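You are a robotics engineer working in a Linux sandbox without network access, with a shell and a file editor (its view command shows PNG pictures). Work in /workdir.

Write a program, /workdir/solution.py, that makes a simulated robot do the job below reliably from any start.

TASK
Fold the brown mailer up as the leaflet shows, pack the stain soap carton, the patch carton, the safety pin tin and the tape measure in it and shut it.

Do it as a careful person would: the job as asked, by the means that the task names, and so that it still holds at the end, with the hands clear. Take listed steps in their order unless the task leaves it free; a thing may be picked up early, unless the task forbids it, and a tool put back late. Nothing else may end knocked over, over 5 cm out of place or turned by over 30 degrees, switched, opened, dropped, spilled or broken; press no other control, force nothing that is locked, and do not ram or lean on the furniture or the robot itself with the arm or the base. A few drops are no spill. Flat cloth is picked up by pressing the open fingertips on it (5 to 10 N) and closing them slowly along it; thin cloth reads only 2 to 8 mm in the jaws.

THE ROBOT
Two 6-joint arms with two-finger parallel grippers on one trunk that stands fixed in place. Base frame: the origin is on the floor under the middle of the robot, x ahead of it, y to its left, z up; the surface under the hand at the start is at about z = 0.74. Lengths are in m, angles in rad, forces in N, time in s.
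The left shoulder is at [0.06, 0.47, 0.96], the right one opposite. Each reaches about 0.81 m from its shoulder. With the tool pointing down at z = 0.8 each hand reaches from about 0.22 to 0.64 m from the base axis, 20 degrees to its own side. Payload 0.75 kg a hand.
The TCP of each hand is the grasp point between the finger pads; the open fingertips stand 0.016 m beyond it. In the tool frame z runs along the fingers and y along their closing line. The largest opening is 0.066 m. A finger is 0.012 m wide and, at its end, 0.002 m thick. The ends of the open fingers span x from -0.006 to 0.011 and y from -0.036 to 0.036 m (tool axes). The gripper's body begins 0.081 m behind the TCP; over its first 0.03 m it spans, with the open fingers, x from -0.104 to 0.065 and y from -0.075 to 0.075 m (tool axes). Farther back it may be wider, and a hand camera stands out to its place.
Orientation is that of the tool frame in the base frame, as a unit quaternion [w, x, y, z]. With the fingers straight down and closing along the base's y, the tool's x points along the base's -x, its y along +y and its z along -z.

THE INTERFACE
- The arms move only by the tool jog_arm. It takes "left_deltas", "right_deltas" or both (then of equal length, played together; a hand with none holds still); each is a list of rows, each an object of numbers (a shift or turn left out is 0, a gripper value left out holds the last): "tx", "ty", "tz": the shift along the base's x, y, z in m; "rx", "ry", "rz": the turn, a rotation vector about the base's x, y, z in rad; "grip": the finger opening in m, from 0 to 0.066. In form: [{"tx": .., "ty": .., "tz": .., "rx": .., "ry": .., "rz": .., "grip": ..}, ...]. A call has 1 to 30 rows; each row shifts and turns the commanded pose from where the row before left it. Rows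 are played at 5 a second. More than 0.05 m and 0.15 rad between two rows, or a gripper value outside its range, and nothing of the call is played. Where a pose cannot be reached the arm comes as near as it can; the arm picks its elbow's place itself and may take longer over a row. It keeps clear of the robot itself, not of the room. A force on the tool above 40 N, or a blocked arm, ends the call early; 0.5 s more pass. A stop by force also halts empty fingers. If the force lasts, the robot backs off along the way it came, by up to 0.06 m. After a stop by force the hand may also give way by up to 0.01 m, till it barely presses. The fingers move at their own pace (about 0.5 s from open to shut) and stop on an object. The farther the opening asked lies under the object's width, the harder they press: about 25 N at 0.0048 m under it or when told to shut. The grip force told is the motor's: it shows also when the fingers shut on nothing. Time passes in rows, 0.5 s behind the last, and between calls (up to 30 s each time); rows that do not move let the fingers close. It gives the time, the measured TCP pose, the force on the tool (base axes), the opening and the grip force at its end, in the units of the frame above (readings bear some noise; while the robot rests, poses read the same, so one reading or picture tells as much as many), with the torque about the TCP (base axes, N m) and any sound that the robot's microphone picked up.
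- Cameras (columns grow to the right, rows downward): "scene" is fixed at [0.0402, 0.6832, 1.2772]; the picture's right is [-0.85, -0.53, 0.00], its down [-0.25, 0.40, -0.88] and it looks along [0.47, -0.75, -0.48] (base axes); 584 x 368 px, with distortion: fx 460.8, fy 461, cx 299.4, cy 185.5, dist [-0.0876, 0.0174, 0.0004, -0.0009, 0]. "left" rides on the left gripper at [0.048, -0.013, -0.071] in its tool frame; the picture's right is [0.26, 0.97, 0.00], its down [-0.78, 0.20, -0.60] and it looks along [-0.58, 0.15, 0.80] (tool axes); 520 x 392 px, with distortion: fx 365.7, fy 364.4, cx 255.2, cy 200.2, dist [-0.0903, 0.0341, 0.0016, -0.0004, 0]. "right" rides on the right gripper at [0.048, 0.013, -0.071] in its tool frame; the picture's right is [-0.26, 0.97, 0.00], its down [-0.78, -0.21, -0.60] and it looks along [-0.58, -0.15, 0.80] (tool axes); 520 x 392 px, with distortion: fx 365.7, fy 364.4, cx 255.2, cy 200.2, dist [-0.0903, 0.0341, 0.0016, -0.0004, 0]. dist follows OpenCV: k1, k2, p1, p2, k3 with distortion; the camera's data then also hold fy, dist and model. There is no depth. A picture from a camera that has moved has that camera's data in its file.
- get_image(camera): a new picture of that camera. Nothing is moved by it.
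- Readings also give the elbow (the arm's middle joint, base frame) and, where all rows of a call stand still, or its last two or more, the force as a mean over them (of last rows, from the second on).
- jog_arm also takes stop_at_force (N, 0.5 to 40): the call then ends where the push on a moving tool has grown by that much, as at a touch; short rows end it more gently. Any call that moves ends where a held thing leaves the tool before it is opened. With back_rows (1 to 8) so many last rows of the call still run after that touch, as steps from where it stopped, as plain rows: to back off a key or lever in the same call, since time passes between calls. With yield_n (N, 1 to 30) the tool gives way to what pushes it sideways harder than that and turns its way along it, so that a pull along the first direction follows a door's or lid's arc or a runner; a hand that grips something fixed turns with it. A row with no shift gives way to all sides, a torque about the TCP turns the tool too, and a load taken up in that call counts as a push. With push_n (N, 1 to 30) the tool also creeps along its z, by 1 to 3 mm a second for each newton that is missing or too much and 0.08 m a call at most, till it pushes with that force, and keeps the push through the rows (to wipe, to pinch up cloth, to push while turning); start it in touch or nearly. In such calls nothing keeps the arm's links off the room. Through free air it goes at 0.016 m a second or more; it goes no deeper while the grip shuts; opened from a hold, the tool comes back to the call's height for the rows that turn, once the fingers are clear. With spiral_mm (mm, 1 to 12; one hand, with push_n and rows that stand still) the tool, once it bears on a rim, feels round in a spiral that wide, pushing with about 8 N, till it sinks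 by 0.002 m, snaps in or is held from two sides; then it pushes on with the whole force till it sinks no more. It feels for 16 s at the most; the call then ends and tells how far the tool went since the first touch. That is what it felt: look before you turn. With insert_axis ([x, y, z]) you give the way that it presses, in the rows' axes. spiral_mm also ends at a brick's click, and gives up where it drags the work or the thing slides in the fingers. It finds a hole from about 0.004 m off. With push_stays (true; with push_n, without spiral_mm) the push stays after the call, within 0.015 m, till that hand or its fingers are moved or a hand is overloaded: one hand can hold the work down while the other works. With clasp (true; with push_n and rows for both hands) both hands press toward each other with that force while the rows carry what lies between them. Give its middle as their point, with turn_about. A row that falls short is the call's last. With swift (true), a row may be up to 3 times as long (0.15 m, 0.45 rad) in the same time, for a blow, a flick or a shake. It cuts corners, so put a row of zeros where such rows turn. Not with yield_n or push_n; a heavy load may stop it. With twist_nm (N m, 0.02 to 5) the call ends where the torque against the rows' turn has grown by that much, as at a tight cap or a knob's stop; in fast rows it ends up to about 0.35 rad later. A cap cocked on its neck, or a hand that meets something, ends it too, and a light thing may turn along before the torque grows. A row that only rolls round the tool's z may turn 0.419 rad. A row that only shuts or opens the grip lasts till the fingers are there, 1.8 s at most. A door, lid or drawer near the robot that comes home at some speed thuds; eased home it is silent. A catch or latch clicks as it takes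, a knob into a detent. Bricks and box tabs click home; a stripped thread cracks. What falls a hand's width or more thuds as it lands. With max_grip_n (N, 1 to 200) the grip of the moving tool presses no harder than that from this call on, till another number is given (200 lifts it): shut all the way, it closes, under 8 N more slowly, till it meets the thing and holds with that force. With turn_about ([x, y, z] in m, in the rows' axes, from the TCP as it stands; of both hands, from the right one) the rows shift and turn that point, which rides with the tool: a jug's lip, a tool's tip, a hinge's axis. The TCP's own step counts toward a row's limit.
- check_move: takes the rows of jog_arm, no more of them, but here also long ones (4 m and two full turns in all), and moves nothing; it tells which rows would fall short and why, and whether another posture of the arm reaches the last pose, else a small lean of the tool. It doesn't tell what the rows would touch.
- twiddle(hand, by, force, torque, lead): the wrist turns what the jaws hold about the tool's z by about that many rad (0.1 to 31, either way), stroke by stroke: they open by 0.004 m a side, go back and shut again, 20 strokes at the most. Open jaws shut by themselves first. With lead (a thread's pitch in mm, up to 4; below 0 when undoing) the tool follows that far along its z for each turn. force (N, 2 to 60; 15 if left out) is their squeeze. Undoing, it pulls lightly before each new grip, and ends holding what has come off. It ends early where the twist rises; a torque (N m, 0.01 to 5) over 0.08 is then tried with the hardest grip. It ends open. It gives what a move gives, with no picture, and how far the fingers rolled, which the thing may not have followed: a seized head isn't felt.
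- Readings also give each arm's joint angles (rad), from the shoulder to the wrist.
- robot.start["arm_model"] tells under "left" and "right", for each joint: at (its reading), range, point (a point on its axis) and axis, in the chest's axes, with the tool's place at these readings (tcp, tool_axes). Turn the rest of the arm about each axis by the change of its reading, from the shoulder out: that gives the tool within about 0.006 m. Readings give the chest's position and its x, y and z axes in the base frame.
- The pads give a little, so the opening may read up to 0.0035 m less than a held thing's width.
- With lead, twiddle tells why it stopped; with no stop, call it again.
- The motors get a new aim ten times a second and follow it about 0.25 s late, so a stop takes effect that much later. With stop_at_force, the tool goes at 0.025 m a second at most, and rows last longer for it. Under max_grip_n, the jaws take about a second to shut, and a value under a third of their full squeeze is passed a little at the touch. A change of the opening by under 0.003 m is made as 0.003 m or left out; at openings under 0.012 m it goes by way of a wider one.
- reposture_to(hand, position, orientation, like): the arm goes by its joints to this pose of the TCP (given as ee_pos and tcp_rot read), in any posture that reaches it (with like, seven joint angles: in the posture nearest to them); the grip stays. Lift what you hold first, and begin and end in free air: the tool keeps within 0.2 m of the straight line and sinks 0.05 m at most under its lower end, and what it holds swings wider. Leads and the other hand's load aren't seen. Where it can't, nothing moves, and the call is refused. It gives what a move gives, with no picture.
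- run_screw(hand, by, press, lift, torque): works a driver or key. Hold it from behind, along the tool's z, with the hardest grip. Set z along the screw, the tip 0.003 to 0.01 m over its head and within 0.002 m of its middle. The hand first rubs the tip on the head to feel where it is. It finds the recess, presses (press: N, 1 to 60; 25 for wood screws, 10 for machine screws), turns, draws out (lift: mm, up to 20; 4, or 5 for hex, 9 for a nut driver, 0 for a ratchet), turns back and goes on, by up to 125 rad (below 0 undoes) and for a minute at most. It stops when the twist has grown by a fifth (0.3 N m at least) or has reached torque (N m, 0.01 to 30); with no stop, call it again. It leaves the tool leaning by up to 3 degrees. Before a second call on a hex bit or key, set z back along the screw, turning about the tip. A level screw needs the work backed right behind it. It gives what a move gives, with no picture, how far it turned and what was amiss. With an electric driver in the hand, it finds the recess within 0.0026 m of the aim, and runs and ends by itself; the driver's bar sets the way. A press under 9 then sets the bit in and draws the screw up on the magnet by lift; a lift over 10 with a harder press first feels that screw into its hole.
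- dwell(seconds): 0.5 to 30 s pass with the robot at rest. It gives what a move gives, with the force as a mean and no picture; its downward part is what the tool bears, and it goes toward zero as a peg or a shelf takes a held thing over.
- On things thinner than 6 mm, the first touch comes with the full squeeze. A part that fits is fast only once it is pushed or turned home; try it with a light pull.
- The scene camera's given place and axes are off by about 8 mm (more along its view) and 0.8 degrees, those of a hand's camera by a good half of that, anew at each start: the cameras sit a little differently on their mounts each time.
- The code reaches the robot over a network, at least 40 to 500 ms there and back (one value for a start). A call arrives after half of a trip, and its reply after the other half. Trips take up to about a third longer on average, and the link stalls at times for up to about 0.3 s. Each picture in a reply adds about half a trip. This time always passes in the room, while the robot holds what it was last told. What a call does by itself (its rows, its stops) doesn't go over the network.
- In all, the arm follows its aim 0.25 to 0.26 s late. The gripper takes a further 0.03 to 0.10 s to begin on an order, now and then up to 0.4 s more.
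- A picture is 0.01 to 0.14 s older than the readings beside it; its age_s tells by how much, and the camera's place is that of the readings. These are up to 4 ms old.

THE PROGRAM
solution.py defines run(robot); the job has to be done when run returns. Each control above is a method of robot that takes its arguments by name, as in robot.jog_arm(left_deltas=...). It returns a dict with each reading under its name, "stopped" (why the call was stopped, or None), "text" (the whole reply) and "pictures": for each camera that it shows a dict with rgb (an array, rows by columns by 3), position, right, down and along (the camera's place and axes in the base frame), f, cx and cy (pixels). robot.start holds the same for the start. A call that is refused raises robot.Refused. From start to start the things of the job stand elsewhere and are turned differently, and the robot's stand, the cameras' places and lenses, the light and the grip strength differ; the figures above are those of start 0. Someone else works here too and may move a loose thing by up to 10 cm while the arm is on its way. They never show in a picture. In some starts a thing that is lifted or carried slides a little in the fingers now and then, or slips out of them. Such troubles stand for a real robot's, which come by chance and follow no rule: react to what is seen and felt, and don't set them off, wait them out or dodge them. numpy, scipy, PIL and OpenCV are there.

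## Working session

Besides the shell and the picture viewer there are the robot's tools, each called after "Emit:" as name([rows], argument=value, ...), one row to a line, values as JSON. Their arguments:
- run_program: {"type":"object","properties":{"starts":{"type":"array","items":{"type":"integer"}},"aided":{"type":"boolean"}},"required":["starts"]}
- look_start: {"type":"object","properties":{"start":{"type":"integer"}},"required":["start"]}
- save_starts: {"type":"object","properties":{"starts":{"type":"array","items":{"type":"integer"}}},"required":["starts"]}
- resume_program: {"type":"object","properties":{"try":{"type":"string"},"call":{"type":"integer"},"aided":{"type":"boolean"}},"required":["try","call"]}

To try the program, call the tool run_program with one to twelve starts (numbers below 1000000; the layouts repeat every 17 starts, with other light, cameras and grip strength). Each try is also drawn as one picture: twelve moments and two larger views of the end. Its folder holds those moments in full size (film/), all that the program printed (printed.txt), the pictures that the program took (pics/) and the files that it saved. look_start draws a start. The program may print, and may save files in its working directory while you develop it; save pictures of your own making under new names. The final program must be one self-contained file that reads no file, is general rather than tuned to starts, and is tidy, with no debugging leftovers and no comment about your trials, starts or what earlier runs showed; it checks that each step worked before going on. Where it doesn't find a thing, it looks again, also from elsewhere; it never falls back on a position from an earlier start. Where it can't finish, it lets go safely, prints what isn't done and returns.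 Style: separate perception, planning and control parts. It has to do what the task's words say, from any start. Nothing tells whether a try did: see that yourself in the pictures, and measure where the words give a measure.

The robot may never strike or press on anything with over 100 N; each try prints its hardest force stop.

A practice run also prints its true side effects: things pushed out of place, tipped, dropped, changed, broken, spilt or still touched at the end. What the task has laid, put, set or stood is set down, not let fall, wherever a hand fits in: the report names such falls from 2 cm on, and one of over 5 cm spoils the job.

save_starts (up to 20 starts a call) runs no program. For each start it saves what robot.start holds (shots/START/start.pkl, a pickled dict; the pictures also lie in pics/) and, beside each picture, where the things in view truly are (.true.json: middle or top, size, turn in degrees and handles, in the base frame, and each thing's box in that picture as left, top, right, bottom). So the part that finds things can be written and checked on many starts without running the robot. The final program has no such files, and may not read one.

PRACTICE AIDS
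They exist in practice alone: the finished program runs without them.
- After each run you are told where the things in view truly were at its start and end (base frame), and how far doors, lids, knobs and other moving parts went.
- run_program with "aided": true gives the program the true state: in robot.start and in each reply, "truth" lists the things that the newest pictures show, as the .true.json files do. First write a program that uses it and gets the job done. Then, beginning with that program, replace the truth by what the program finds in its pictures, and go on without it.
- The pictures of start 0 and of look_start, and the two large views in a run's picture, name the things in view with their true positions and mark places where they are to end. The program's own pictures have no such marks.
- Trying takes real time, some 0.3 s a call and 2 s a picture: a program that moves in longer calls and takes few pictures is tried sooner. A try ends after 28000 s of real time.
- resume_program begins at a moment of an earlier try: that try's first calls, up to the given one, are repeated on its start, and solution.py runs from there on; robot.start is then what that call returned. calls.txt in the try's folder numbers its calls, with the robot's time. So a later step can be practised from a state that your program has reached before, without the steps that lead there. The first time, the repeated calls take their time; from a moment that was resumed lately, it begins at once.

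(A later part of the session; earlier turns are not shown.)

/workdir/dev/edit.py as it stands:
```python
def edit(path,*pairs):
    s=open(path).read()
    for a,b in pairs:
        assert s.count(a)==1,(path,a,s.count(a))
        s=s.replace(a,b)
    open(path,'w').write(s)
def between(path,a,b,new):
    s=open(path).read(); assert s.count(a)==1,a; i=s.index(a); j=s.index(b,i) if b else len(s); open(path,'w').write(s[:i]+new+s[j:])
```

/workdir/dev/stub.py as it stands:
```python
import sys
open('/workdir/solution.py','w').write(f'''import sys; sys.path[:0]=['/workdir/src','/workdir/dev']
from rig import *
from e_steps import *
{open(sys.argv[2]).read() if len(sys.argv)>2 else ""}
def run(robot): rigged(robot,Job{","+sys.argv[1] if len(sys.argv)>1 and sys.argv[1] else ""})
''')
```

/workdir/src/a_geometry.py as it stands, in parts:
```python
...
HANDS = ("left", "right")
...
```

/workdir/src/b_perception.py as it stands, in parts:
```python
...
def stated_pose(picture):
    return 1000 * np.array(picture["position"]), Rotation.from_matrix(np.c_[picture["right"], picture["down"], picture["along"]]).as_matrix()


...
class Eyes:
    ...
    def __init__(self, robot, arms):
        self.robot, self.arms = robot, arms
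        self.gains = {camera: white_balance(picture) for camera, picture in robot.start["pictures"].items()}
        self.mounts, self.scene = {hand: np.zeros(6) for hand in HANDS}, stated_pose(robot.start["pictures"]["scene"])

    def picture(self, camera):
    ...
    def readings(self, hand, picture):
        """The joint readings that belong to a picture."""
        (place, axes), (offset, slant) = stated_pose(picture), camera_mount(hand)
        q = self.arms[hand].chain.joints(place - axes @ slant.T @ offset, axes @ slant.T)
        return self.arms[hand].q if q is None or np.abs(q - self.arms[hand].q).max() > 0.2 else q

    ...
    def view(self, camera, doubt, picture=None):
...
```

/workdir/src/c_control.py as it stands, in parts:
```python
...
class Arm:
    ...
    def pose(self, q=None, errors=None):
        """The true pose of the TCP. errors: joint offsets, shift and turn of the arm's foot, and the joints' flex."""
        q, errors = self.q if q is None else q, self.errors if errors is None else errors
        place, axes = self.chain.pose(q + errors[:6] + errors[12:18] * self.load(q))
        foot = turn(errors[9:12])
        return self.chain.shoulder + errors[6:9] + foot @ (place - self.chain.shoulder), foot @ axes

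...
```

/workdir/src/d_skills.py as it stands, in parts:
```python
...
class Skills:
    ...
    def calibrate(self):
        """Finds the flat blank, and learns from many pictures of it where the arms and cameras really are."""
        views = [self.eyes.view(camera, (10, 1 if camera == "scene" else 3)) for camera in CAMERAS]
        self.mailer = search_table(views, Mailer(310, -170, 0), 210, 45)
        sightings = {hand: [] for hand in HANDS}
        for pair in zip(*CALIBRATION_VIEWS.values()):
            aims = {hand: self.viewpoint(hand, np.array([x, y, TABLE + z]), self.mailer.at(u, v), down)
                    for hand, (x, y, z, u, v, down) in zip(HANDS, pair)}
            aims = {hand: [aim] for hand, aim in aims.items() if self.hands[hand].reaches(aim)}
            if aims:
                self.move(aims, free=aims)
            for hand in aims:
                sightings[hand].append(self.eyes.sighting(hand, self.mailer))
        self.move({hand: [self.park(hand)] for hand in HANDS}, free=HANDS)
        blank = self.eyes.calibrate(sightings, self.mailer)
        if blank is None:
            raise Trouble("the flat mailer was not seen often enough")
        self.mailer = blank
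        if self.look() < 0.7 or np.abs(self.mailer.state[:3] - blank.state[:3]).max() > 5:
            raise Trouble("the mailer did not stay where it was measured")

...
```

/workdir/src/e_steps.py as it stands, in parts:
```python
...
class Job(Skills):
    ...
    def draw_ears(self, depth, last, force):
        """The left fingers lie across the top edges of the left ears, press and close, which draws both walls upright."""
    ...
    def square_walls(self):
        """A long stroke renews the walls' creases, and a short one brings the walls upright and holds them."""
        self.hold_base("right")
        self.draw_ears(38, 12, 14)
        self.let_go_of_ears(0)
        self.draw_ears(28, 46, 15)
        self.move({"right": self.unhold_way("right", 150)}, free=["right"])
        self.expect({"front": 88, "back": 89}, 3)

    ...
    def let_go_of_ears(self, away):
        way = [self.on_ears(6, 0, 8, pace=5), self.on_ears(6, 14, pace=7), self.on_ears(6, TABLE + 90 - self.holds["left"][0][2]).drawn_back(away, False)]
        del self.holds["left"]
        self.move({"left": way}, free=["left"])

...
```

```bash
cd /workdir && for d in runs/072_* runs/073_*; do echo -n "$d "; grep let_go_of_e $d/trace.txt | head -2 | cut -d' ' -f4,5,6 | tr '\n' '|'; echo; done
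```

```text
runs/072_start11 1,54,96 e1,-0,2 F5,-5,-5|6,132,122 e4,2,-1 F3,-5,-4|
runs/072_start13 0,53,95 e0,-1,1 F3,-4,-3|7,132,120 e4,2,-3 F3,-3,-3|
runs/072_start2 1,52,94 e1,-2,-1 F5,-5,-3|6,136,122 e4,5,-1 F4,-4,-3|
runs/072_start5 -1,52,96 e-1,-2,1 F2,-5,-4|6,134,119 e4,2,-3 F2,-4,-2|
runs/072_start6 -0,55,96 e-0,1,1 F3,-4,-4|6,132,122 e3,2,-1 F3,-4,-2|
runs/072_start9 0,54,96 e0,-0,2 F4,-5,-3|4,130,122 e4,1,-1 F4,-4,-2|
runs/073_start17 
runs/073_start20 -1,54,96 e-1,0,1 F2,-4,-4|6,133,121 e2,0,-2 F3,-3,-3|
runs/073_start24 0,54,93 e-0,-1,-1 F3,-5,-4|3,134,121 e2,1,-2 F4,-4,-3|
runs/073_start25 1,54,94 e1,-0,-0 F3,-5,-4|6,134,124 e5,2,1 F3,-4,-3|
runs/073_start27 -0,54,94 e-0,-0,-1 F3,-5,-4|6,133,123 e4,1,0 F4,-5,-2|
runs/073_start30 0,53,94 e0,-2,-1 F4,-5,-5|4,135,119 e2,3,-3 F4,-4,-3|
runs/073_start31 1,53,94 e1,-1,-0 F4,-4,-3|-5,53,94 e-5,-1,-0 F0,-4,-4|
runs/073_start33 2,53,94 e2,-1,-0 F4,-5,-3|3,132,124 e2,-0,2 F3,-4,-3|
```

```bash
cd /workdir && python - <<'EOF'
import sys; sys.path.insert(0,'dev')
from edit import *
edit('src/e_steps.py',
('''        self.draw_ears(38, 12, 14)
        self.let_go_of_ears(0)
''','''        if self.mailer.folds["front"] + self.mailer.folds["back"] < 146:
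            self.draw_ears(38, 12, 14)
            self.let_go_of_ears(0)
'''))
EOF
for d in runs/072_* runs/073_*; do echo -n "$d "; grep "== fold_left_ears" $d/trace.txt | grep -o " [FB]=[0-9]*" | tr -d '\n'; python - "$d" <<'EOF'
import re,sys
P={}
for l in open(sys.argv[1]+'/trace.txt'):
    if '  goods' in l:
        for n,x,y in re.findall(r'(\w+):(\d+),(-?\d+),',l): P.setdefault(n,[]).append((int(x),int(y)))
print('',{n:max(abs(a[0]-v[0][0])+abs(a[1]-v[0][1]) for a in v[:3]) for n,v in P.items()})
EOF
done; grep -n -B3 -A28 TROUBLE runs/073_start33/trace.txt | cut -c1-150
```

```text
runs/072_start11  F=65 B=67 {'tap': 2, 'pat': 4, 'saf': 3, 'sta': 3}
runs/072_start13  F=63 B=65 {'saf': 0, 'sta': 0, 'tap': 0, 'pat': 0}
runs/072_start2  F=65 B=66 {'tap': 1, 'saf': 3, 'pat': 3, 'sta': 2}
runs/072_start5  F=65 B=66 {'sta': 1, 'pat': 1, 'tap': 2, 'saf': 2}
runs/072_start6  F=64 B=65 {'tap': 2, 'sta': 4, 'saf': 5, 'pat': 3}
runs/072_start9  F=65 B=66 {'sta': 1, 'pat': 3, 'saf': 3, 'tap': 2}
runs/073_start17  {'sta': 0, 'pat': 0, 'saf': 0, 'tap': 0}
runs/073_start20  F=64 B=66 {'pat': 3, 'tap': 0, 'saf': 1, 'sta': 4}
runs/073_start24  F=66 B=65 {'sta': 2, 'saf': 1, 'tap': 3, 'pat': 2}
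runs/073_start25  F=66 B=67 {'tap': 0, 'saf': 2, 'sta': 2, 'pat': 2}
runs/073_start27  F=65 B=62 {'tap': 1, 'sta': 0, 'pat': 4, 'saf': 4}
runs/073_start30  F=65 B=65 {'tap': 2, 'saf': 2, 'pat': 2, 'sta': 3}
runs/073_start31  F=65 B=65 {'tap': 0, 'sta': 0, 'saf': 0, 'pat': 0}
runs/073_start33  F=65 B=67 {'sta': 3, 'pat': 3, 'saf': 4, 'tap': 1}
200-289   goods tap:428,186,752 d-1,1,4
201-290 take L 75,241,14 e-1,-0,-2 F1,-0,2 o49 g7  
202-291 take L 29,229,101 e67,14,-21 F-0,-0,0 o21  stopped in row 6 (left hand): the held thing left the tool; the commanded pose is now the measured 
203:291 TROUBLE stopped in row 6 (left hand): the held thing left the tool; the commanded pose is now the measured one
204-292 let_go L 28,231,106 e-1,2,-2 F-1,0,-2 o35  
205-293 let_go L 8,226,175 e1,-3,0 F-1,-0,-2 o35  
206-294 let_go L 8,226,200 e1,-0,-0 F1,0,-3 o35  
207-295 let_go L -35,332,230 e0,0,1 F2,-2,-0 o66  
208-296 let_go R -24,-271,230 e-2,-1,-0 F-1,0,-2 o66  
209-297 let_go R -21,-270,231 e1,-0,0 F0,1,-2 o66  
210-298 let_go R -21,-270,231 e0,0,0 F-2,0,-2 o66  
211-299 let_go R -20,-334,228 e1,-1,-1 F3,1,0 o66  
212-302   look @345,-54,-0.9 lbe=81 lo=89 rfe=82 rbe=82 rt=78 [729 0.93] dlfe=-6 dlbe=-9 drfe=-7 drt=-3
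213-303 search_good L -33,228,258 e0,0,1 F-4,4,-2 o66  
214-304   goods tap:427,187,748
215-305 take L -40,215,121 e-0,0,1 F3,-3,-1 o66  
216-306 take L 80,243,88 e1,1,0 F-3,3,1 o66  
217-307   goods tap:427,187,748
218-308 take L 79,243,37 e1,0,-1 F0,-0,2 o66  
219-309   goods tap:427,188,752 d-1,0,4
220-310 take L 77,245,15 e-1,2,-1 F1,-0,2 o49 g7  
221-311 take L -42,213,124 e-2,-2,4 F2,-4,-1 o49 g7  
222-312 put L 27,-42,109 e-4,1,-2 F-2,7,-0 o49 g7  
223-315   look @346,-53,-1.1  [688 0.90] d0,2,-0.4 dlfe=-6 dlbe=-9 drfe=-7 drbe=-8 drt=-3
224-316 put L 31,-51,17 e0,1,-1 F-3,7,2 o49 g6  
225-317 put L 32,-44,117 e1,-0,5 F3,-7,-2 o66  
226-318   goods tap:376,-107,743
227-== pack_tape: call 318 t=506 @346,-53,-1.1 F=89 B=88 L=4 T=-2 lfe=84 lbe=80 lo=89 lt=80 li=99 rfe=82 rbe=82 ro=88 rt=77 ri=100 rw=3
228-319 take L -37,212,123 e3,-3,3 F2,-4,-1 o66  
229-320 take L -44,165,92 F-2,3,1 o66  
230-321 take L -42,153,87 e1,-0,-1 F-2,3,1 o66  
231-322   goods saf:306,99,748
```

```bash
cd /workdir && python dev/stub.py
```

```text
(no output)
```

Emit:
run_program(starts=[18,21,29,32,34,44,48,36], aided=true)

```text
start 18: the program ran to its end; ended at 307 s after 182 calls; force stops 0; side effects: none; picture: runs/078_start18/film.png
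truly, at the start (base frame, m): brown mailer middle [0.269, -0.055, 0.741], turned -84.0 degrees; stain soap carton middle [0.253, 0.332, 0.757], turned 0.0 degrees; brown mailer inside top [0.273, -0.055, 0.743], turned -84.0 degrees; patch carton middle [0.375, 0.248, 0.756], turned 0.0 degrees; safety pin tin middle [0.253, 0.248, 0.757], turned -90.0 degrees; tape measure middle [0.377, 0.332, 0.756], turned 0.0 degrees; brown mailer right inner wall middle [0.292, -0.258, 0.741], turned to 0.0 degrees (shut 90.0, open 0.0); goods board middle [0.315, 0.29, 0.744], turned -90.0 degrees; brown mailer right wall top middle [0.288, -0.224, 0.741], turned to 0.0 degrees (shut 90.0, open 0.0); brown mailer left inner wall middle [0.246, 0.148, 0.741], turned to 0.0 degrees (shut 90.0, open 0.0); brown mailer right back ear middle [0.38, -0.173, 0.741], turned to 0.0 degrees (shut 90.0, open 0.0); brown mailer right outer wall middle [0.284, -0.189, 0.741], turned to 0.0 degrees (shut 90.0, open 0.0); brown mailer left wall top middle [0.25, 0.113, 0.741], turned to 0.0 degrees (shut 90.0, open 0.0); brown mailer left back ear middle [0.351, 0.085, 0.741], turned to 0.0 degrees (shut 90.0, open 0.0); brown mailer left outer wall middle [0.254, 0.079, 0.741], turned to 0.0 degrees (shut 90.0, open 0.0); brown mailer right lid wing middle [0.477, -0.148, 0.741], turned to 0.0 degrees (shut 90.0, open 0.0)
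truly, at the end (base frame, m): brown mailer middle [0.269, -0.055, 0.741], turned -84.0 degrees; stain soap carton middle [0.253, 0.332, 0.757], turned 0.0 degrees; brown mailer inside top [0.273, -0.055, 0.743], turned -84.0 degrees; patch carton middle [0.375, 0.248, 0.756], turned 0.0 degrees; safety pin tin middle [0.253, 0.248, 0.757], turned -90.0 degrees; tape measure middle [0.377, 0.332, 0.756], turned 0.0 degrees; brown mailer right front ear middle [0.188, -0.195, 0.741], turned to -0.0 degrees (shut 90.0, open 0.0); brown mailer right inner wall middle [0.292, -0.258, 0.741], turned to 0.0 degrees (shut 90.0, open 0.0); brown mailer right wall top middle [0.288, -0.224, 0.741], turned to 0.0 degrees (shut 90.0, open 0.0); goods board middle [0.315, 0.29, 0.744], turned -90.0 degrees; brown mailer right outer wall middle [0.284, -0.189, 0.741], turned to 0.0 degrees (shut 90.0, open 0.0); brown mailer left inner wall middle [0.246, 0.148, 0.741], turned to 0.0 degrees (shut 90.0, open 0.0); brown mailer front wall middle [0.172, -0.066, 0.741], turned to 0.0 degrees (shut 90.0, open 0.0); brown mailer left wall top middle [0.25, 0.113, 0.741], turned to 0.0 degrees (shut 90.0, open 0.0); brown mailer left front ear middle [0.159, 0.063, 0.741], turned to -0.0 degrees (shut 90.0, open 0.0); brown mailer right back ear middle [0.38, -0.173, 0.741], turned to 0.0 degrees (shut 90.0, open 0.0)
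truly, parts that move: brown mailer right inner wall turns from 90 (shut) to 0 (open) degrees: 0 at the start, 0 to 0 on the way, 0 at the end; brown mailer right wall top turns from 90 (shut) to 0 (open) degrees: 0 at the start, 0 to 0 on the way, 0 at the end; brown mailer left inner wall turns from 90 (shut) to 0 (open) degrees: 0 at the start, 0 to 0 on the way, 0 at the end; brown mailer right back ear turns from 90 (shut) to 0 (open) degrees: 0 at the start, 0 to 0 on the way, 0 at the end; brown mailer right outer wall turns from 90 (shut) to 0 (open) degrees: 0 at the start, 0 to 0 on the way, 0 at the end; brown mailer left wall top turns from 90 (shut) to 0 (open) degrees: 0 at the start, 0 to 0 on the way, 0 at the end; brown mailer left back ear turns from 90 (shut) to 0 (open) degrees: 0 at the start, 0 to 0 on the way, 0 at the end; brown mailer left outer wall turns from 90 (shut) to 0 (open) degrees: 0 at the start, 0 to 0 on the way, 0 at the end
Trying to find the flat mailer: the mailer did not stay where it was measured
Trying to find the flat mailer: the flat mailer was not seen often enough
Trying to find the flat mailer: the left hand cannot reach [ 105. -244.  986.]
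Trying to find the flat mailer: the flat mailer was not seen often enough
Not done: find the flat mailer, find the goods, raise the lid, crease the front wall, fold up the back wall, lift the side flaps, fold up the front wall, fold in the right ears, fold in the left ears, roll over the right wall, roll over the left wall, pack the patch carton, pack the tape measure, pack the safety pin tin, pack the stain soap carton, shut the mailer.
done

start 21: the program ran to its end; ended at 295 s after 197 calls; force stops 0; side effects: none; picture: runs/078_start21/film.png
truly, at the start (base frame, m): brown mailer middle [0.307, -0.238, 0.741], turned -92.0 degrees; stain soap carton middle [0.303, 0.182, 0.757], turned 0.0 degrees; brown mailer inside top [0.311, -0.238, 0.743], turned -92.0 degrees; patch carton middle [0.425, 0.098, 0.756], turned 0.0 degrees; safety pin tin middle [0.303, 0.098, 0.757], turned -90.0 degrees; tape measure middle [0.427, 0.182, 0.756], turned 0.0 degrees; goods board middle [0.365, 0.14, 0.744], turned -90.0 degrees; brown mailer left inner wall middle [0.315, -0.033, 0.741], turned to 0.0 degrees (shut 90.0, open 0.0); brown mailer left wall top middle [0.313, -0.068, 0.741], turned to 0.0 degrees (shut 90.0, open 0.0); brown mailer left outer wall middle [0.312, -0.103, 0.741], turned to 0.0 degrees (shut 90.0, open 0.0); brown mailer left back ear middle [0.408, -0.112, 0.741], turned to 0.0 degrees (shut 90.0, open 0.0); brown mailer back wall middle [0.405, -0.241, 0.741], turned to -0.0 degrees (shut 90.0, open 0.0); brown mailer left front ear middle [0.215, -0.104, 0.741], turned to -0.0 degrees (shut 90.0, open 0.0); brown mailer front wall middle [0.209, -0.234, 0.741], turned to 0.0 degrees (shut 90.0, open 0.0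); brown mailer lid middle [0.501, -0.245, 0.741], turned to 0.0 degrees (shut 90.0, open 0.0); brown mailer right back ear middle [0.398, -0.371, 0.741], turned to 0.0 degrees (shut 90.0, open 0.0)
truly, at the end (base frame, m): brown mailer middle [0.307, -0.238, 0.741], turned -92.0 degrees; stain soap carton middle [0.303, 0.182, 0.757], turned 0.0 degrees; brown mailer inside top [0.311, -0.238, 0.743], turned -92.0 degrees; patch carton middle [0.425, 0.098, 0.756], turned 0.0 degrees; safety pin tin middle [0.303, 0.098, 0.757], turned -90.0 degrees; tape measure middle [0.427, 0.182, 0.756], turned 0.0 degrees; brown mailer right inner wall middle [0.299, -0.442, 0.741], turned to 0.0 degrees (shut 90.0, open 0.0); goods board middle [0.365, 0.14, 0.744], turned -90.0 degrees; brown mailer right wall top middle [0.3, -0.407, 0.741], turned to 0.0 degrees (shut 90.0, open 0.0); brown mailer right front ear middle [0.205, -0.364, 0.741], turned to -0.0 degrees (shut 90.0, open 0.0); brown mailer left inner wall middle [0.315, -0.033, 0.741], turned to 0.0 degrees (shut 90.0, open 0.0); brown mailer right outer wall middle [0.301, -0.372, 0.741], turned to 0.0 degrees (shut 90.0, open 0.0); brown mailer left front ear middle [0.215, -0.104, 0.741], turned to -0.0 degrees (shut 90.0, open 0.0); brown mailer left wall top middle [0.313, -0.068, 0.741], turned to 0.0 degrees (shut 90.0, open 0.0); brown mailer left outer wall middle [0.312, -0.103, 0.741], turned to 0.0 degrees (shut 90.0, open 0.0); brown mailer right back ear middle [0.398, -0.371, 0.741], turned to 0.0 degrees (shut 90.0, open 0.0)
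truly, parts that move: brown mailer left inner wall turns from 90 (shut) to 0 (open) degrees: 0 at the start, 0 to 0 on the way, 0 at the end; brown mailer left wall top turns from 90 (shut) to 0 (open) degrees: 0 at the start, 0 to 0 on the way, 0 at the end; brown mailer left outer wall turns from 90 (shut) to 0 (open) degrees: 0 at the start, 0 to 0 on the way, 0 at the end; brown mailer left back ear turns from 90 (shut) to 0 (open) degrees: 0 at the start, 0 to 0 on the way, 0 at the end; brown mailer back wall turns from 90 (shut) to 0 (open) degrees: -0 at the start, -0 to -0 on the way, -0 at the end; brown mailer left front ear turns from 90 (shut) to 0 (open) degrees: -0 at the start, -0 to -0 on the way, -0 at the end; brown mailer front wall turns from 90 (shut) to 0 (open) degrees: 0 at the start, 0 to 0 on the way, 0 at the end; brown mailer lid turns from 90 (shut) to 0 (open) degrees: 0 at the start, 0 to 0 on the way, 0 at the end
Trying to find the flat mailer: the mailer did not stay where it was measured
Trying to find the flat mailer: the flat mailer was not seen often enough
Trying to find the flat mailer: the flat mailer was not seen often enough
Trying to find the flat mailer: the flat mailer was not seen often enough
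Not done: find the flat mailer, find the goods, raise the lid, crease the front wall, fold up the back wall, lift the side flaps, fold up the front wall, fold in the right ears, fold in the left ears, roll over the right wall, roll over the left wall, pack the patch carton, pack the tape measure, pack the safety pin tin, pack the stain soap carton, shut the mailer.
done

start 29: the program ran to its end; ended at 272 s after 199 calls; force stops 0; side effects: none; picture: runs/078_start29/film.png
truly, at the start (base frame, m): brown mailer middle [0.24, -0.155, 0.741], turned -80.0 degrees; stain soap carton middle [0.253, 0.232, 0.757], turned 0.0 degrees; brown mailer inside top [0.243, -0.154, 0.743], turned -80.0 degrees; patch carton middle [0.375, 0.148, 0.756], turned 0.0 degrees; safety pin tin middle [0.253, 0.148, 0.757], turned -90.0 degrees; tape measure middle [0.377, 0.232, 0.756], turned 0.0 degrees; brown mailer back wall middle [0.336, -0.138, 0.741], turned to -0.0 degrees (shut 90.0, open 0.0); brown mailer left back ear middle [0.312, -0.011, 0.741], turned to 0.0 degrees (shut 90.0, open 0.0); brown mailer lid middle [0.431, -0.122, 0.741], turned to 0.0 degrees (shut 90.0, open 0.0); brown mailer left lid wing middle [0.413, -0.007, 0.741], turned to 0.0 degrees (shut 90.0, open 0.0); brown mailer left outer wall middle [0.216, -0.022, 0.741], turned to 0.0 degrees (shut 90.0, open 0.0); brown mailer left wall top middle [0.21, 0.012, 0.741], turned to 0.0 degrees (shut 90.0, open 0.0); brown mailer right back ear middle [0.357, -0.266, 0.741], turned to 0.0 degrees (shut 90.0, open 0.0); brown mailer right lid wing middle [0.453, -0.235, 0.741], turned to 0.0 degrees (shut 90.0, open 0.0); brown mailer tuck flap middle [0.522, -0.106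, 0.741], turned to -0.0 degrees (shut 90.0, open 0.0); brown mailer left inner wall middle [0.204, 0.046, 0.741], turned to 0.0 degrees (shut 90.0, open 0.0)
truly, at the end (base frame, m): brown mailer middle [0.24, -0.155, 0.741], turned -80.0 degrees; stain soap carton middle [0.253, 0.232, 0.757], turned 0.0 degrees; brown mailer inside top [0.243, -0.154, 0.743], turned -80.0 degrees; patch carton middle [0.375, 0.148, 0.756], turned 0.0 degrees; safety pin tin middle [0.253, 0.148, 0.757], turned -90.0 degrees; tape measure middle [0.377, 0.232, 0.756], turned 0.0 degrees; brown mailer right inner wall middle [0.275, -0.356, 0.741], turned to 0.0 degrees (shut 90.0, open 0.0); brown mailer right wall top middle [0.269, -0.322, 0.741], turned to 0.0 degrees (shut 90.0, open 0.0); brown mailer right back ear middle [0.357, -0.266, 0.741], turned to 0.0 degrees (shut 90.0, open 0.0); brown mailer right outer wall middle [0.263, -0.288, 0.741], turned to 0.0 degrees (shut 90.0, open 0.0); brown mailer right lid wing middle [0.453, -0.235, 0.741], turned to 0.0 degrees (shut 90.0, open 0.0); brown mailer right front ear middle [0.167, -0.3, 0.741], turned to -0.0 degrees (shut 90.0, open 0.0); goods board middle [0.315, 0.19, 0.744], turned -90.0 degrees; brown mailer back wall middle [0.336, -0.138, 0.741], turned to -0.0 degrees (shut 90.0, open 0.0); brown mailer lid middle [0.431, -0.122, 0.741], turned to 0.0 degrees (shut 90.0, open 0.0); brown mailer front wall middle [0.143, -0.172, 0.741], turned to 0.0 degrees (shut 90.0, open 0.0)
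truly, parts that move: brown mailer back wall turns from 90 (shut) to 0 (open) degrees: -0 at the start, -0 to -0 on the way, -0 at the end; brown mailer left back ear turns from 90 (shut) to 0 (open) degrees: 0 at the start, 0 to 0 on the way, 0 at the end; brown mailer lid turns from 90 (shut) to 0 (open) degrees: 0 at the start, 0 to 0 on the way, 0 at the end; brown mailer left lid wing turns from 90 (shut) to 0 (open) degrees: 0 at the start, 0 to 0 on the way, 0 at the end; brown mailer left outer wall turns from 90 (shut) to 0 (open) degrees: 0 at the start, 0 to 0 on the way, 0 at the end; brown mailer left wall top turns from 90 (shut) to 0 (open) degrees: 0 at the start, 0 to 0 on the way, 0 at the end; brown mailer right back ear turns from 90 (shut) to 0 (open) degrees: 0 at the start, 0 to 0 on the way, 0 at the end; brown mailer right lid wing turns from 90 (shut) to 0 (open) degrees: 0 at the start, 0 to 0 on the way, 0 at the end
Trying to find the flat mailer: the mailer did not stay where it was measured
Trying to find the flat mailer: the flat mailer was not seen often enough
Trying to find the flat mailer: the flat mailer was not seen often enough
Trying to find the flat mailer: the flat mailer was not seen often enough
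Not done: find the flat mailer, find the goods, raise the lid, crease the front wall, fold up the back wall, lift the side flaps, fold up the front wall, fold in the right ears, fold in the left ears, roll over the right wall, roll over the left wall, pack the patch carton, pack the tape measure, pack the safety pin tin, pack the stain soap carton, shut the mailer.
done

start 32: the program ran to its end; ended at 281 s after 194 calls; force stops 0; side effects: none; picture: runs/078_start32/film.png
truly, at the start (base frame, m): brown mailer middle [0.272, -0.16, 0.741], turned -92.0 degrees; stain soap carton middle [0.253, 0.232, 0.757], turned 0.0 degrees; brown mailer inside top [0.276, -0.16, 0.743], turned -92.0 degrees; patch carton middle [0.375, 0.148, 0.756], turned 0.0 degrees; safety pin tin middle [0.253, 0.148, 0.757], turned -90.0 degrees; tape measure middle [0.377, 0.232, 0.756], turned 0.0 degrees; brown mailer back wall middle [0.37, -0.164, 0.741], turned to -0.0 degrees (shut 90.0, open 0.0); brown mailer left back ear middle [0.374, -0.034, 0.741], turned to 0.0 degrees (shut 90.0, open 0.0); brown mailer left outer wall middle [0.278, -0.025, 0.741], turned to 0.0 degrees (shut 90.0, open 0.0); brown mailer left wall top middle [0.279, 0.01, 0.741], turned to 0.0 degrees (shut 90.0, open 0.0); brown mailer left lid wing middle [0.473, -0.053, 0.741], turned to 0.0 degrees (shut 90.0, open 0.0); brown mailer lid middle [0.466, -0.168, 0.741], turned to 0.0 degrees (shut 90.0, open 0.0); brown mailer left inner wall middle [0.28, 0.044, 0.741], turned to 0.0 degrees (shut 90.0, open 0.0); brown mailer front wall middle [0.174, -0.156, 0.741], turned to 0.0 degrees (shut 90.0, open 0.0); brown mailer left front ear middle [0.181, -0.026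, 0.741], turned to -0.0 degrees (shut 90.0, open 0.0); goods board middle [0.315, 0.19, 0.744], turned -90.0 degrees
truly, at the end (base frame, m): brown mailer middle [0.272, -0.16, 0.741], turned -92.0 degrees; stain soap carton middle [0.253, 0.232, 0.757], turned 0.0 degrees; brown mailer inside top [0.276, -0.16, 0.743], turned -92.0 degrees; patch carton middle [0.375, 0.148, 0.756], turned 0.0 degrees; safety pin tin middle [0.253, 0.148, 0.757], turned -90.0 degrees; tape measure middle [0.377, 0.232, 0.756], turned 0.0 degrees; brown mailer left front ear middle [0.181, -0.026, 0.741], turned to -0.0 degrees (shut 90.0, open 0.0); brown mailer right inner wall middle [0.263, -0.364, 0.741], turned to 0.0 degrees (shut 90.0, open 0.0); brown mailer left inner wall middle [0.28, 0.044, 0.741], turned to 0.0 degrees (shut 90.0, open 0.0); goods board middle [0.315, 0.19, 0.744], turned -90.0 degrees; brown mailer left wall top middle [0.279, 0.01, 0.741], turned to 0.0 degrees (shut 90.0, open 0.0); brown mailer right front ear middle [0.17, -0.285, 0.741], turned to -0.0 degrees (shut 90.0, open 0.0); brown mailer right wall top middle [0.265, -0.33, 0.741], turned to 0.0 degrees (shut 90.0, open 0.0); brown mailer left outer wall middle [0.278, -0.025, 0.741], turned to 0.0 degrees (shut 90.0, open 0.0); brown mailer right outer wall middle [0.266, -0.295, 0.741], turned to 0.0 degrees (shut 90.0, open 0.0); brown mailer front wall middle [0.174, -0.156, 0.741], turned to 0.0 degrees (shut 90.0, open 0.0)
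truly, parts that move: brown mailer back wall turns from 90 (shut) to 0 (open) degrees: -0 at the start, -0 to -0 on the way, -0 at the end; brown mailer left back ear turns from 90 (shut) to 0 (open) degrees: 0 at the start, 0 to 0 on the way, 0 at the end; brown mailer left outer wall turns from 90 (shut) to 0 (open) degrees: 0 at the start, 0 to 0 on the way, 0 at the end; brown mailer left wall top turns from 90 (shut) to 0 (open) degrees: 0 at the start, 0 to 0 on the way, 0 at the end; brown mailer left lid wing turns from 90 (shut) to 0 (open) degrees: 0 at the start, 0 to 0 on the way, 0 at the end; brown mailer lid turns from 90 (shut) to 0 (open) degrees: 0 at the start, 0 to 0 on the way, 0 at the end; brown mailer left inner wall turns from 90 (shut) to 0 (open) degrees: 0 at the start, 0 to 0 on the way, 0 at the end; brown mailer front wall turns from 90 (shut) to 0 (open) degrees: 0 at the start, 0 to 0 on the way, 0 at the end
Trying to find the flat mailer: the mailer did not stay where it was measured
Trying to find the flat mailer: the flat mailer was not seen often enough
Trying to find the flat mailer: the flat mailer was not seen often enough
Trying to find the flat mailer: the flat mailer was not seen often enough
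Not done: find the flat mailer, find the goods, raise the lid, crease the front wall, fold up the back wall, lift the side flaps, fold up the front wall, fold in the right ears, fold in the left ears, roll over the right wall, roll over the left wall, pack the patch carton, pack the tape measure, pack the safety pin tin, pack the stain soap carton, shut the mailer.
done

start 34: the program ran to its end; ended at 359 s after 198 calls; force stops 0; side effects: none; picture: runs/078_start34/film.png
truly, at the start (base frame, m): brown mailer middle [0.346, -0.151, 0.741], turned -104.0 degrees; stain soap carton middle [0.353, 0.232, 0.757], turned 0.0 degrees; brown mailer inside top [0.35, -0.152, 0.743], turned -104.0 degrees; patch carton middle [0.475, 0.148, 0.756], turned 0.0 degrees; safety pin tin middle [0.353, 0.148, 0.757], turned -90.0 degrees; tape measure middle [0.477, 0.232, 0.756], turned 0.0 degrees; brown mailer front wall middle [0.251, -0.127, 0.741], turned to 0.0 degrees (shut 90.0, open 0.0); brown mailer left outer wall middle [0.379, -0.02, 0.741], turned to 0.0 degrees (shut 90.0, open 0.0); brown mailer back wall middle [0.441, -0.174, 0.741], turned to -0.0 degrees (shut 90.0, open 0.0); goods board middle [0.415, 0.19, 0.744], turned -90.0 degrees; brown mailer left front ear middle [0.283, -0.002, 0.741], turned to -0.0 degrees (shut 90.0, open 0.0); brown mailer left wall top middle [0.387, 0.014, 0.741], turned to 0.0 degrees (shut 90.0, open 0.0); brown mailer left back ear middle [0.471, -0.048, 0.741], turned to 0.0 degrees (shut 90.0, open 0.0); brown mailer right outer wall middle [0.314, -0.282, 0.741], turned to 0.0 degrees (shut 90.0, open 0.0); brown mailer left inner wall middle [0.395, 0.047, 0.741], turned to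 0.0 degrees (shut 90.0, open 0.0); brown mailer right front ear middle [0.221, -0.254, 0.741], turned to -0.0 degrees (shut 90.0, open 0.0)
truly, at the end (base frame, m): brown mailer middle [0.346, -0.151, 0.741], turned -104.0 degrees; stain soap carton middle [0.353, 0.232, 0.757], turned 0.0 degrees; brown mailer inside top [0.35, -0.152, 0.743], turned -104.0 degrees; patch carton middle [0.475, 0.148, 0.756], turned 0.0 degrees; safety pin tin middle [0.353, 0.148, 0.757], turned -90.0 degrees; tape measure middle [0.477, 0.232, 0.756], turned 0.0 degrees; goods board middle [0.415, 0.19, 0.744], turned -90.0 degrees; brown mailer left inner wall middle [0.395, 0.047, 0.741], turned to 0.0 degrees (shut 90.0, open 0.0); brown mailer left wall top middle [0.387, 0.014, 0.741], turned to 0.0 degrees (shut 90.0, open 0.0); brown mailer left front ear middle [0.283, -0.002, 0.741], turned to -0.0 degrees (shut 90.0, open 0.0); brown mailer left outer wall middle [0.379, -0.02, 0.741], turned to 0.0 degrees (shut 90.0, open 0.0); brown mailer right inner wall middle [0.297, -0.349, 0.741], turned to 0.0 degrees (shut 90.0, open 0.0); brown mailer left back ear middle [0.471, -0.048, 0.741], turned to 0.0 degrees (shut 90.0, open 0.0); brown mailer right wall top middle [0.305, -0.316, 0.741], turned to 0.0 degrees (shut 90.0, open 0.0); brown mailer right outer wall middle [0.314, -0.282, 0.741], turned to 0.0 degrees (shut 90.0, open 0.0); brown mailer right back ear middle [0.409, -0.3, 0.741], turned to 0.0 degrees (shut 90.0, open 0.0)
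truly, parts that move: brown mailer front wall turns from 90 (shut) to 0 (open) degrees: 0 at the start, 0 to 0 on the way, 0 at the end; brown mailer left outer wall turns from 90 (shut) to 0 (open) degrees: 0 at the start, 0 to 0 on the way, 0 at the end; brown mailer back wall turns from 90 (shut) to 0 (open) degrees: -0 at the start, -0 to -0 on the way, -0 at the end; brown mailer left front ear turns from 90 (shut) to 0 (open) degrees: -0 at the start, -0 to -0 on the way, -0 at the end; brown mailer left wall top turns from 90 (shut) to 0 (open) degrees: 0 at the start, 0 to 0 on the way, 0 at the end; brown mailer left back ear turns from 90 (shut) to 0 (open) degrees: 0 at the start, 0 to 0 on the way, 0 at the end; brown mailer right outer wall turns from 90 (shut) to 0 (open) degrees: 0 at the start, 0 to 0 on the way, 0 at the end; brown mailer left inner wall turns from 90 (shut) to 0 (open) degrees: 0 at the start, 0 to 0 on the way, 0 at the end
Trying to find the flat mailer: the mailer did not stay where it was measured
Trying to find the flat mailer: the flat mailer was not seen often enough
Trying to find the flat mailer: the flat mailer was not seen often enough
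Trying to find the flat mailer: the flat mailer was not seen often enough
Not done: find the flat mailer, find the goods, raise the lid, crease the front wall, fold up the back wall, lift the side flaps, fold up the front wall, fold in the right ears, fold in the left ears, roll over the right wall, roll over the left wall, pack the patch carton, pack the tape measure, pack the safety pin tin, pack the stain soap carton, shut the mailer.
done

start 44: the program ran to its end; ended at 296 s after 199 calls; force stops 0; side effects: none; picture: runs/078_start44/film.png
truly, at the start (base frame, m): brown mailer middle [0.287, -0.244, 0.741], turned -102.0 degrees; stain soap carton middle [0.303, 0.132, 0.757], turned 0.0 degrees; brown mailer inside top [0.291, -0.244, 0.743], turned -102.0 degrees; patch carton middle [0.425, 0.048, 0.756], turned 0.0 degrees; safety pin tin middle [0.303, 0.048, 0.757], turned -90.0 degrees; tape measure middle [0.427, 0.132, 0.756], turned 0.0 degrees; goods board middle [0.365, 0.09, 0.744], turned -90.0 degrees; brown mailer left inner wall middle [0.33, -0.044, 0.741], turned to 0.0 degrees (shut 90.0, open 0.0); brown mailer left wall top middle [0.323, -0.078, 0.741], turned to 0.0 degrees (shut 90.0, open 0.0); brown mailer left front ear middle [0.22, -0.096, 0.741], turned to -0.0 degrees (shut 90.0, open 0.0); brown mailer left outer wall middle [0.316, -0.112, 0.741], turned to 0.0 degrees (shut 90.0, open 0.0); brown mailer front wall middle [0.192, -0.223, 0.741], turned to 0.0 degrees (shut 90.0, open 0.0); brown mailer left back ear middle [0.409, -0.137, 0.741], turned to 0.0 degrees (shut 90.0, open 0.0); brown mailer back wall middle [0.383, -0.264, 0.741], turned to -0.0 degrees (shut 90.0, open 0.0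); brown mailer right outer wall middle [0.259, -0.376, 0.741], turned to 0.0 degrees (shut 90.0, open 0.0); brown mailer left lid wing middle [0.503, -0.172, 0.741], turned to 0.0 degrees (shut 90.0, open 0.0)
truly, at the end (base frame, m): brown mailer middle [0.287, -0.244, 0.741], turned -102.0 degrees; stain soap carton middle [0.303, 0.132, 0.757], turned 0.0 degrees; brown mailer inside top [0.291, -0.244, 0.743], turned -102.0 degrees; patch carton middle [0.425, 0.048, 0.756], turned 0.0 degrees; safety pin tin middle [0.303, 0.048, 0.757], turned -90.0 degrees; tape measure middle [0.427, 0.132, 0.756], turned 0.0 degrees; goods board middle [0.365, 0.09, 0.744], turned -90.0 degrees; brown mailer right inner wall middle [0.244, -0.443, 0.741], turned to 0.0 degrees (shut 90.0, open 0.0); brown mailer left inner wall middle [0.33, -0.044, 0.741], turned to 0.0 degrees (shut 90.0, open 0.0); brown mailer right wall top middle [0.251, -0.41, 0.741], turned to 0.0 degrees (shut 90.0, open 0.0); brown mailer left wall top middle [0.323, -0.078, 0.741], turned to 0.0 degrees (shut 90.0, open 0.0); brown mailer right back ear middle [0.354, -0.391, 0.741], turned to 0.0 degrees (shut 90.0, open 0.0); brown mailer left front ear middle [0.22, -0.096, 0.741], turned to -0.0 degrees (shut 90.0, open 0.0); brown mailer right outer wall middle [0.259, -0.376, 0.741], turned to 0.0 degrees (shut 90.0, open 0.0); brown mailer left outer wall middle [0.316, -0.112, 0.741], turned to 0.0 degrees (shut 90.0, open 0.0); brown mailer right lid wing middle [0.455, -0.398, 0.741], turned to 0.0 degrees (shut 90.0, open 0.0)
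truly, parts that move: brown mailer left inner wall turns from 90 (shut) to 0 (open) degrees: 0 at the start, 0 to 0 on the way, 0 at the end; brown mailer left wall top turns from 90 (shut) to 0 (open) degrees: 0 at the start, 0 to 0 on the way, 0 at the end; brown mailer left front ear turns from 90 (shut) to 0 (open) degrees: -0 at the start, -0 to -0 on the way, -0 at the end; brown mailer left outer wall turns from 90 (shut) to 0 (open) degrees: 0 at the start, 0 to 0 on the way, 0 at the end; brown mailer front wall turns from 90 (shut) to 0 (open) degrees: 0 at the start, 0 to 0 on the way, 0 at the end; brown mailer left back ear turns from 90 (shut) to 0 (open) degrees: 0 at the start, 0 to 0 on the way, 0 at the end; brown mailer back wall turns from 90 (shut) to 0 (open) degrees: -0 at the start, -0 to -0 on the way, -0 at the end; brown mailer right outer wall turns from 90 (shut) to 0 (open) degrees: 0 at the start, 0 to 0 on the way, 0 at the end
Trying to find the flat mailer: the mailer did not stay where it was measured
Trying to find the flat mailer: the flat mailer was not seen often enough
Trying to find the flat mailer: the flat mailer was not seen often enough
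Trying to find the flat mailer: the flat mailer was not seen often enough
Not done: find the flat mailer, find the goods, raise the lid, crease the front wall, fold up the back wall, lift the side flaps, fold up the front wall, fold in the right ears, fold in the left ears, roll over the right wall, roll over the left wall, pack the patch carton, pack the tape measure, pack the safety pin tin, pack the stain soap carton, shut the mailer.
done

start 48: the program ran to its end; ended at 278 s after 205 calls; force stops 0; side effects: none; picture: runs/078_start48/film.png
truly, at the start (base frame, m): brown mailer middle [0.298, -0.194, 0.741], turned -74.0 degrees; stain soap carton middle [0.303, 0.182, 0.757], turned 0.0 degrees; brown mailer inside top [0.302, -0.193, 0.743], turned -74.0 degrees; patch carton middle [0.425, 0.098, 0.756], turned 0.0 degrees; safety pin tin middle [0.303, 0.098, 0.757], turned -90.0 degrees; tape measure middle [0.427, 0.182, 0.756], turned 0.0 degrees; brown mailer back wall middle [0.392, -0.167, 0.741], turned to -0.0 degrees (shut 90.0, open 0.0); brown mailer left outer wall middle [0.261, -0.065, 0.741], turned to 0.0 degrees (shut 90.0, open 0.0); brown mailer left back ear middle [0.355, -0.043, 0.741], turned to 0.0 degrees (shut 90.0, open 0.0); brown mailer left wall top middle [0.251, -0.031, 0.741], turned to 0.0 degrees (shut 90.0, open 0.0); brown mailer front wall middle [0.204, -0.221, 0.741], turned to 0.0 degrees (shut 90.0, open 0.0); brown mailer left inner wall middle [0.242, 0.002, 0.741], turned to 0.0 degrees (shut 90.0, open 0.0); brown mailer lid middle [0.485, -0.141, 0.741], turned to 0.0 degrees (shut 90.0, open 0.0); goods board middle [0.365, 0.14, 0.744], turned -90.0 degrees; brown mailer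 left lid wing middle [0.455, -0.029, 0.741], turned to 0.0 degrees (shut 90.0, open 0.0); brown mailer right back ear middle [0.427, -0.293, 0.741], turned to 0.0 degrees (shut 90.0, open 0.0)
truly, at the end (base frame, m): brown mailer middle [0.298, -0.194, 0.741], turned -74.0 degrees; stain soap carton middle [0.303, 0.182, 0.757], turned 0.0 degrees; brown mailer inside top [0.302, -0.193, 0.743], turned -74.0 degrees; patch carton middle [0.425, 0.098, 0.756], turned 0.0 degrees; safety pin tin middle [0.303, 0.098, 0.757], turned -90.0 degrees; tape measure middle [0.427, 0.182, 0.756], turned 0.0 degrees; goods board middle [0.365, 0.14, 0.744], turned -90.0 degrees; brown mailer left inner wall middle [0.242, 0.002, 0.741], turned to 0.0 degrees (shut 90.0, open 0.0); brown mailer left wall top middle [0.251, -0.031, 0.741], turned to 0.0 degrees (shut 90.0, open 0.0); brown mailer left outer wall middle [0.261, -0.065, 0.741], turned to 0.0 degrees (shut 90.0, open 0.0); brown mailer left back ear middle [0.355, -0.043, 0.741], turned to 0.0 degrees (shut 90.0, open 0.0); brown mailer right front ear middle [0.241, -0.346, 0.741], turned to -0.0 degrees (shut 90.0, open 0.0); brown mailer left lid wing middle [0.455, -0.029, 0.741], turned to 0.0 degrees (shut 90.0, open 0.0); brown mailer right inner wall middle [0.354, -0.391, 0.741], turned to 0.0 degrees (shut 90.0, open 0.0); brown mailer right wall top middle [0.345, -0.358, 0.741], turned to 0.0 degrees (shut 90.0, open 0.0); brown mailer right outer wall middle [0.335, -0.324, 0.741], turned to 0.0 degrees (shut 90.0, open 0.0)
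truly, parts that move: brown mailer back wall turns from 90 (shut) to 0 (open) degrees: -0 at the start, -0 to -0 on the way, -0 at the end; brown mailer left outer wall turns from 90 (shut) to 0 (open) degrees: 0 at the start, 0 to 0 on the way, 0 at the end; brown mailer left back ear turns from 90 (shut) to 0 (open) degrees: 0 at the start, 0 to 0 on the way, 0 at the end; brown mailer left wall top turns from 90 (shut) to 0 (open) degrees: 0 at the start, 0 to 0 on the way, 0 at the end; brown mailer front wall turns from 90 (shut) to 0 (open) degrees: 0 at the start, 0 to 0 on the way, 0 at the end; brown mailer left inner wall turns from 90 (shut) to 0 (open) degrees: 0 at the start, 0 to 0 on the way, 0 at the end; brown mailer lid turns from 90 (shut) to 0 (open) degrees: 0 at the start, 0 to 0 on the way, 0 at the end; brown mailer left lid wing turns from 90 (shut) to 0 (open) degrees: 0 at the start, 0 to 0 on the way, 0 at the end
Trying to find the flat mailer: the mailer did not stay where it was measured
Trying to find the flat mailer: the flat mailer was not seen often enough
Trying to find the flat mailer: the flat mailer was not seen often enough
Trying to find the flat mailer: the flat mailer was not seen often enough
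Not done: find the flat mailer, find the goods, raise the lid, crease the front wall, fold up the back wall, lift the side flaps, fold up the front wall, fold in the right ears, fold in the left ears, roll over the right wall, roll over the left wall, pack the patch carton, pack the tape measure, pack the safety pin tin, pack the stain soap carton, shut the mailer.
done

start 36: the program ran to its end; ended at 282 s after 195 calls; force stops 0; side effects: none; picture: runs/078_start36/film.png
truly, at the start (base frame, m): brown mailer middle [0.296, -0.13, 0.741], turned -85.0 degrees; stain soap carton middle [0.303, 0.282, 0.757], turned 0.0 degrees; brown mailer inside top [0.3, -0.13, 0.743], turned -85.0 degrees; patch carton middle [0.425, 0.198, 0.756], turned 0.0 degrees; safety pin tin middle [0.303, 0.198, 0.757], turned -90.0 degrees; tape measure middle [0.427, 0.282, 0.756], turned 0.0 degrees; brown mailer left back ear middle [0.38, 0.008, 0.741], turned to 0.0 degrees (shut 90.0, open 0.0); brown mailer left outer wall middle [0.283, 0.004, 0.741], turned to 0.0 degrees (shut 90.0, open 0.0); brown mailer left wall top middle [0.28, 0.039, 0.741], turned to 0.0 degrees (shut 90.0, open 0.0); brown mailer back wall middle [0.394, -0.121, 0.741], turned to -0.0 degrees (shut 90.0, open 0.0); brown mailer left inner wall middle [0.277, 0.073, 0.741], turned to 0.0 degrees (shut 90.0, open 0.0); brown mailer left lid wing middle [0.48, 0.003, 0.741], turned to 0.0 degrees (shut 90.0, open 0.0); brown mailer left front ear middle [0.187, -0.01, 0.741], turned to -0.0 degrees (shut 90.0, open 0.0); brown mailer lid middle [0.49, -0.112, 0.741], turned to 0.0 degrees (shut 90.0, open 0.0); brown mailer front wall middle [0.199, -0.139, 0.741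], turned to 0.0 degrees (shut 90.0, open 0.0); brown mailer right back ear middle [0.404, -0.25, 0.741], turned to 0.0 degrees (shut 90.0, open 0.0)
truly, at the end (base frame, m): brown mailer middle [0.296, -0.13, 0.741], turned -85.0 degrees; stain soap carton middle [0.303, 0.282, 0.757], turned 0.0 degrees; brown mailer inside top [0.3, -0.13, 0.743], turned -85.0 degrees; patch carton middle [0.425, 0.198, 0.756], turned 0.0 degrees; safety pin tin middle [0.303, 0.198, 0.757], turned -90.0 degrees; tape measure middle [0.427, 0.282, 0.756], turned 0.0 degrees; brown mailer left back ear middle [0.38, 0.008, 0.741], turned to 0.0 degrees (shut 90.0, open 0.0); brown mailer left lid wing middle [0.48, 0.003, 0.741], turned to 0.0 degrees (shut 90.0, open 0.0); brown mailer left inner wall middle [0.277, 0.073, 0.741], turned to 0.0 degrees (shut 90.0, open 0.0); brown mailer left wall top middle [0.28, 0.039, 0.741], turned to 0.0 degrees (shut 90.0, open 0.0); goods board middle [0.365, 0.24, 0.744], turned -90.0 degrees; brown mailer left outer wall middle [0.283, 0.004, 0.741], turned to 0.0 degrees (shut 90.0, open 0.0); brown mailer lid middle [0.49, -0.112, 0.741], turned to 0.0 degrees (shut 90.0, open 0.0); brown mailer back wall middle [0.394, -0.121, 0.741], turned to -0.0 degrees (shut 90.0, open 0.0); brown mailer tuck flap middle [0.582, -0.103, 0.741], turned to -0.0 degrees (shut 90.0, open 0.0); brown mailer left front ear middle [0.187, -0.01, 0.741], turned to -0.0 degrees (shut 90.0, open 0.0)
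truly, parts that move: brown mailer left back ear turns from 90 (shut) to 0 (open) degrees: 0 at the start, 0 to 0 on the way, 0 at the end; brown mailer left outer wall turns from 90 (shut) to 0 (open) degrees: 0 at the start, 0 to 0 on the way, 0 at the end; brown mailer left wall top turns from 90 (shut) to 0 (open) degrees: 0 at the start, 0 to 0 on the way, 0 at the end; brown mailer back wall turns from 90 (shut) to 0 (open) degrees: -0 at the start, -0 to -0 on the way, -0 at the end; brown mailer left inner wall turns from 90 (shut) to 0 (open) degrees: 0 at the start, 0 to 0 on the way, 0 at the end; brown mailer left lid wing turns from 90 (shut) to 0 (open) degrees: 0 at the start, 0 to 0 on the way, 0 at the end; brown mailer left front ear turns from 90 (shut) to 0 (open) degrees: -0 at the start, -0 to -0 on the way, -0 at the end; brown mailer lid turns from 90 (shut) to 0 (open) degrees: 0 at the start, 0 to 0 on the way, 0 at the end
Trying to find the flat mailer: the mailer did not stay where it was measured
Trying to find the flat mailer: the mailer did not stay where it was measured
Trying to find the flat mailer: the right hand cannot reach [  84. -405.  986.]
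Trying to find the flat mailer: the flat mailer was not seen often enough
Not done: find the flat mailer, find the goods, raise the lid, crease the front wall, fold up the back wall, lift the side flaps, fold up the front wall, fold in the right ears, fold in the left ears, roll over the right wall, roll over the left wall, pack the patch carton, pack the tape measure, pack the safety pin tin, pack the stain soap carton, shut the mailer.
done
```

```bash
cd /workdir && python - <<'EOF'
import sys; sys.path.insert(0,'dev')
from edit import *
edit('src/b_perception.py',
('''if q is None or np.abs(q - self.arms[hand].q).max() > 0.2 else q''','''if q is None else q'''),
('''        self.mounts, self.scene = {hand: np.zeros(6) for hand in HANDS}, stated_pose(robot.start["pictures"]["scene"])
''','''        self.forget_calibration()

    def forget_calibration(self):
        self.mounts, self.scene = {hand: np.zeros(6) for hand in HANDS}, stated_pose(self.robot.start["pictures"]["scene"])
        for arm in self.arms.values():
            arm.errors = np.zeros(18)
'''))
edit('src/d_skills.py',
('''        views = [self.eyes.view(camera, (10, 1 if''','''        self.eyes.forget_calibration()
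        views = [self.eyes.view(camera, (10, 1 if'''))
EOF
diff -r src dev/src_073 -x __pycache__ | grep -c . ; diff src/b_perception.py dev/src_073/b_perception.py; diff src/c_control.py dev/src_073/c_control.py; python dev/dry.py 3 | tail -2 | cut -c1-200; python dev/stub.py
```

```text
156
360,365c360
<         self.forget_calibration()
< 
<     def forget_calibration(self):
<         self.mounts, self.scene = {hand: np.zeros(6) for hand in HANDS}, stated_pose(self.robot.start["pictures"]["scene"])
<         for arm in self.arms.values():
<             arm.errors = np.zeros(18)
---
>         self.mounts, self.scene = {hand: np.zeros(6) for hand in HANDS}, stated_pose(robot.start["pictures"]["scene"])
100,102c100,101
<     def readings_for(self, place, axes, margin=-0.06):
<         """The joint readings at a true pose. They have to keep a margin from the joints' ends."""
<         foot, (low, high) = turn(self.errors[9:12]), Chain.RANGE.T
---
>     def readings_for(self, place, axes):
>         foot = turn(self.errors[9:12])
104,109c103,106
<         if q is not None:
<             q = q - self.errors[:6]
<             q = (q - self.errors[12:18] * self.load(q) + np.pi) % (2 * np.pi) - np.pi
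<             if np.all((q > low + margin) & (q < high - margin)):
<                 return np.clip(q, low, high)
<         raise Trouble(f"the {self.hand} hand cannot reach {np.round(place)}")
---
>         if q is None:
>             raise Trouble(f"the {self.hand} hand cannot reach {np.round(place)}")
>         q = q - self.errors[:6]
>         return q - self.errors[12:18] * self.load(q)
120,124c117
<         try:
<             self.readings_for(aim.place, aim.axes, 0.02)
<         except Trouble:
<             return False
<         return self.stretch(aim) < 590
---
>         return self.stretch(aim) < 590 and self.chain.joints(aim.place, aim.axes, 0.02) is not None
The mailer is folded, packed and shut.
done
```

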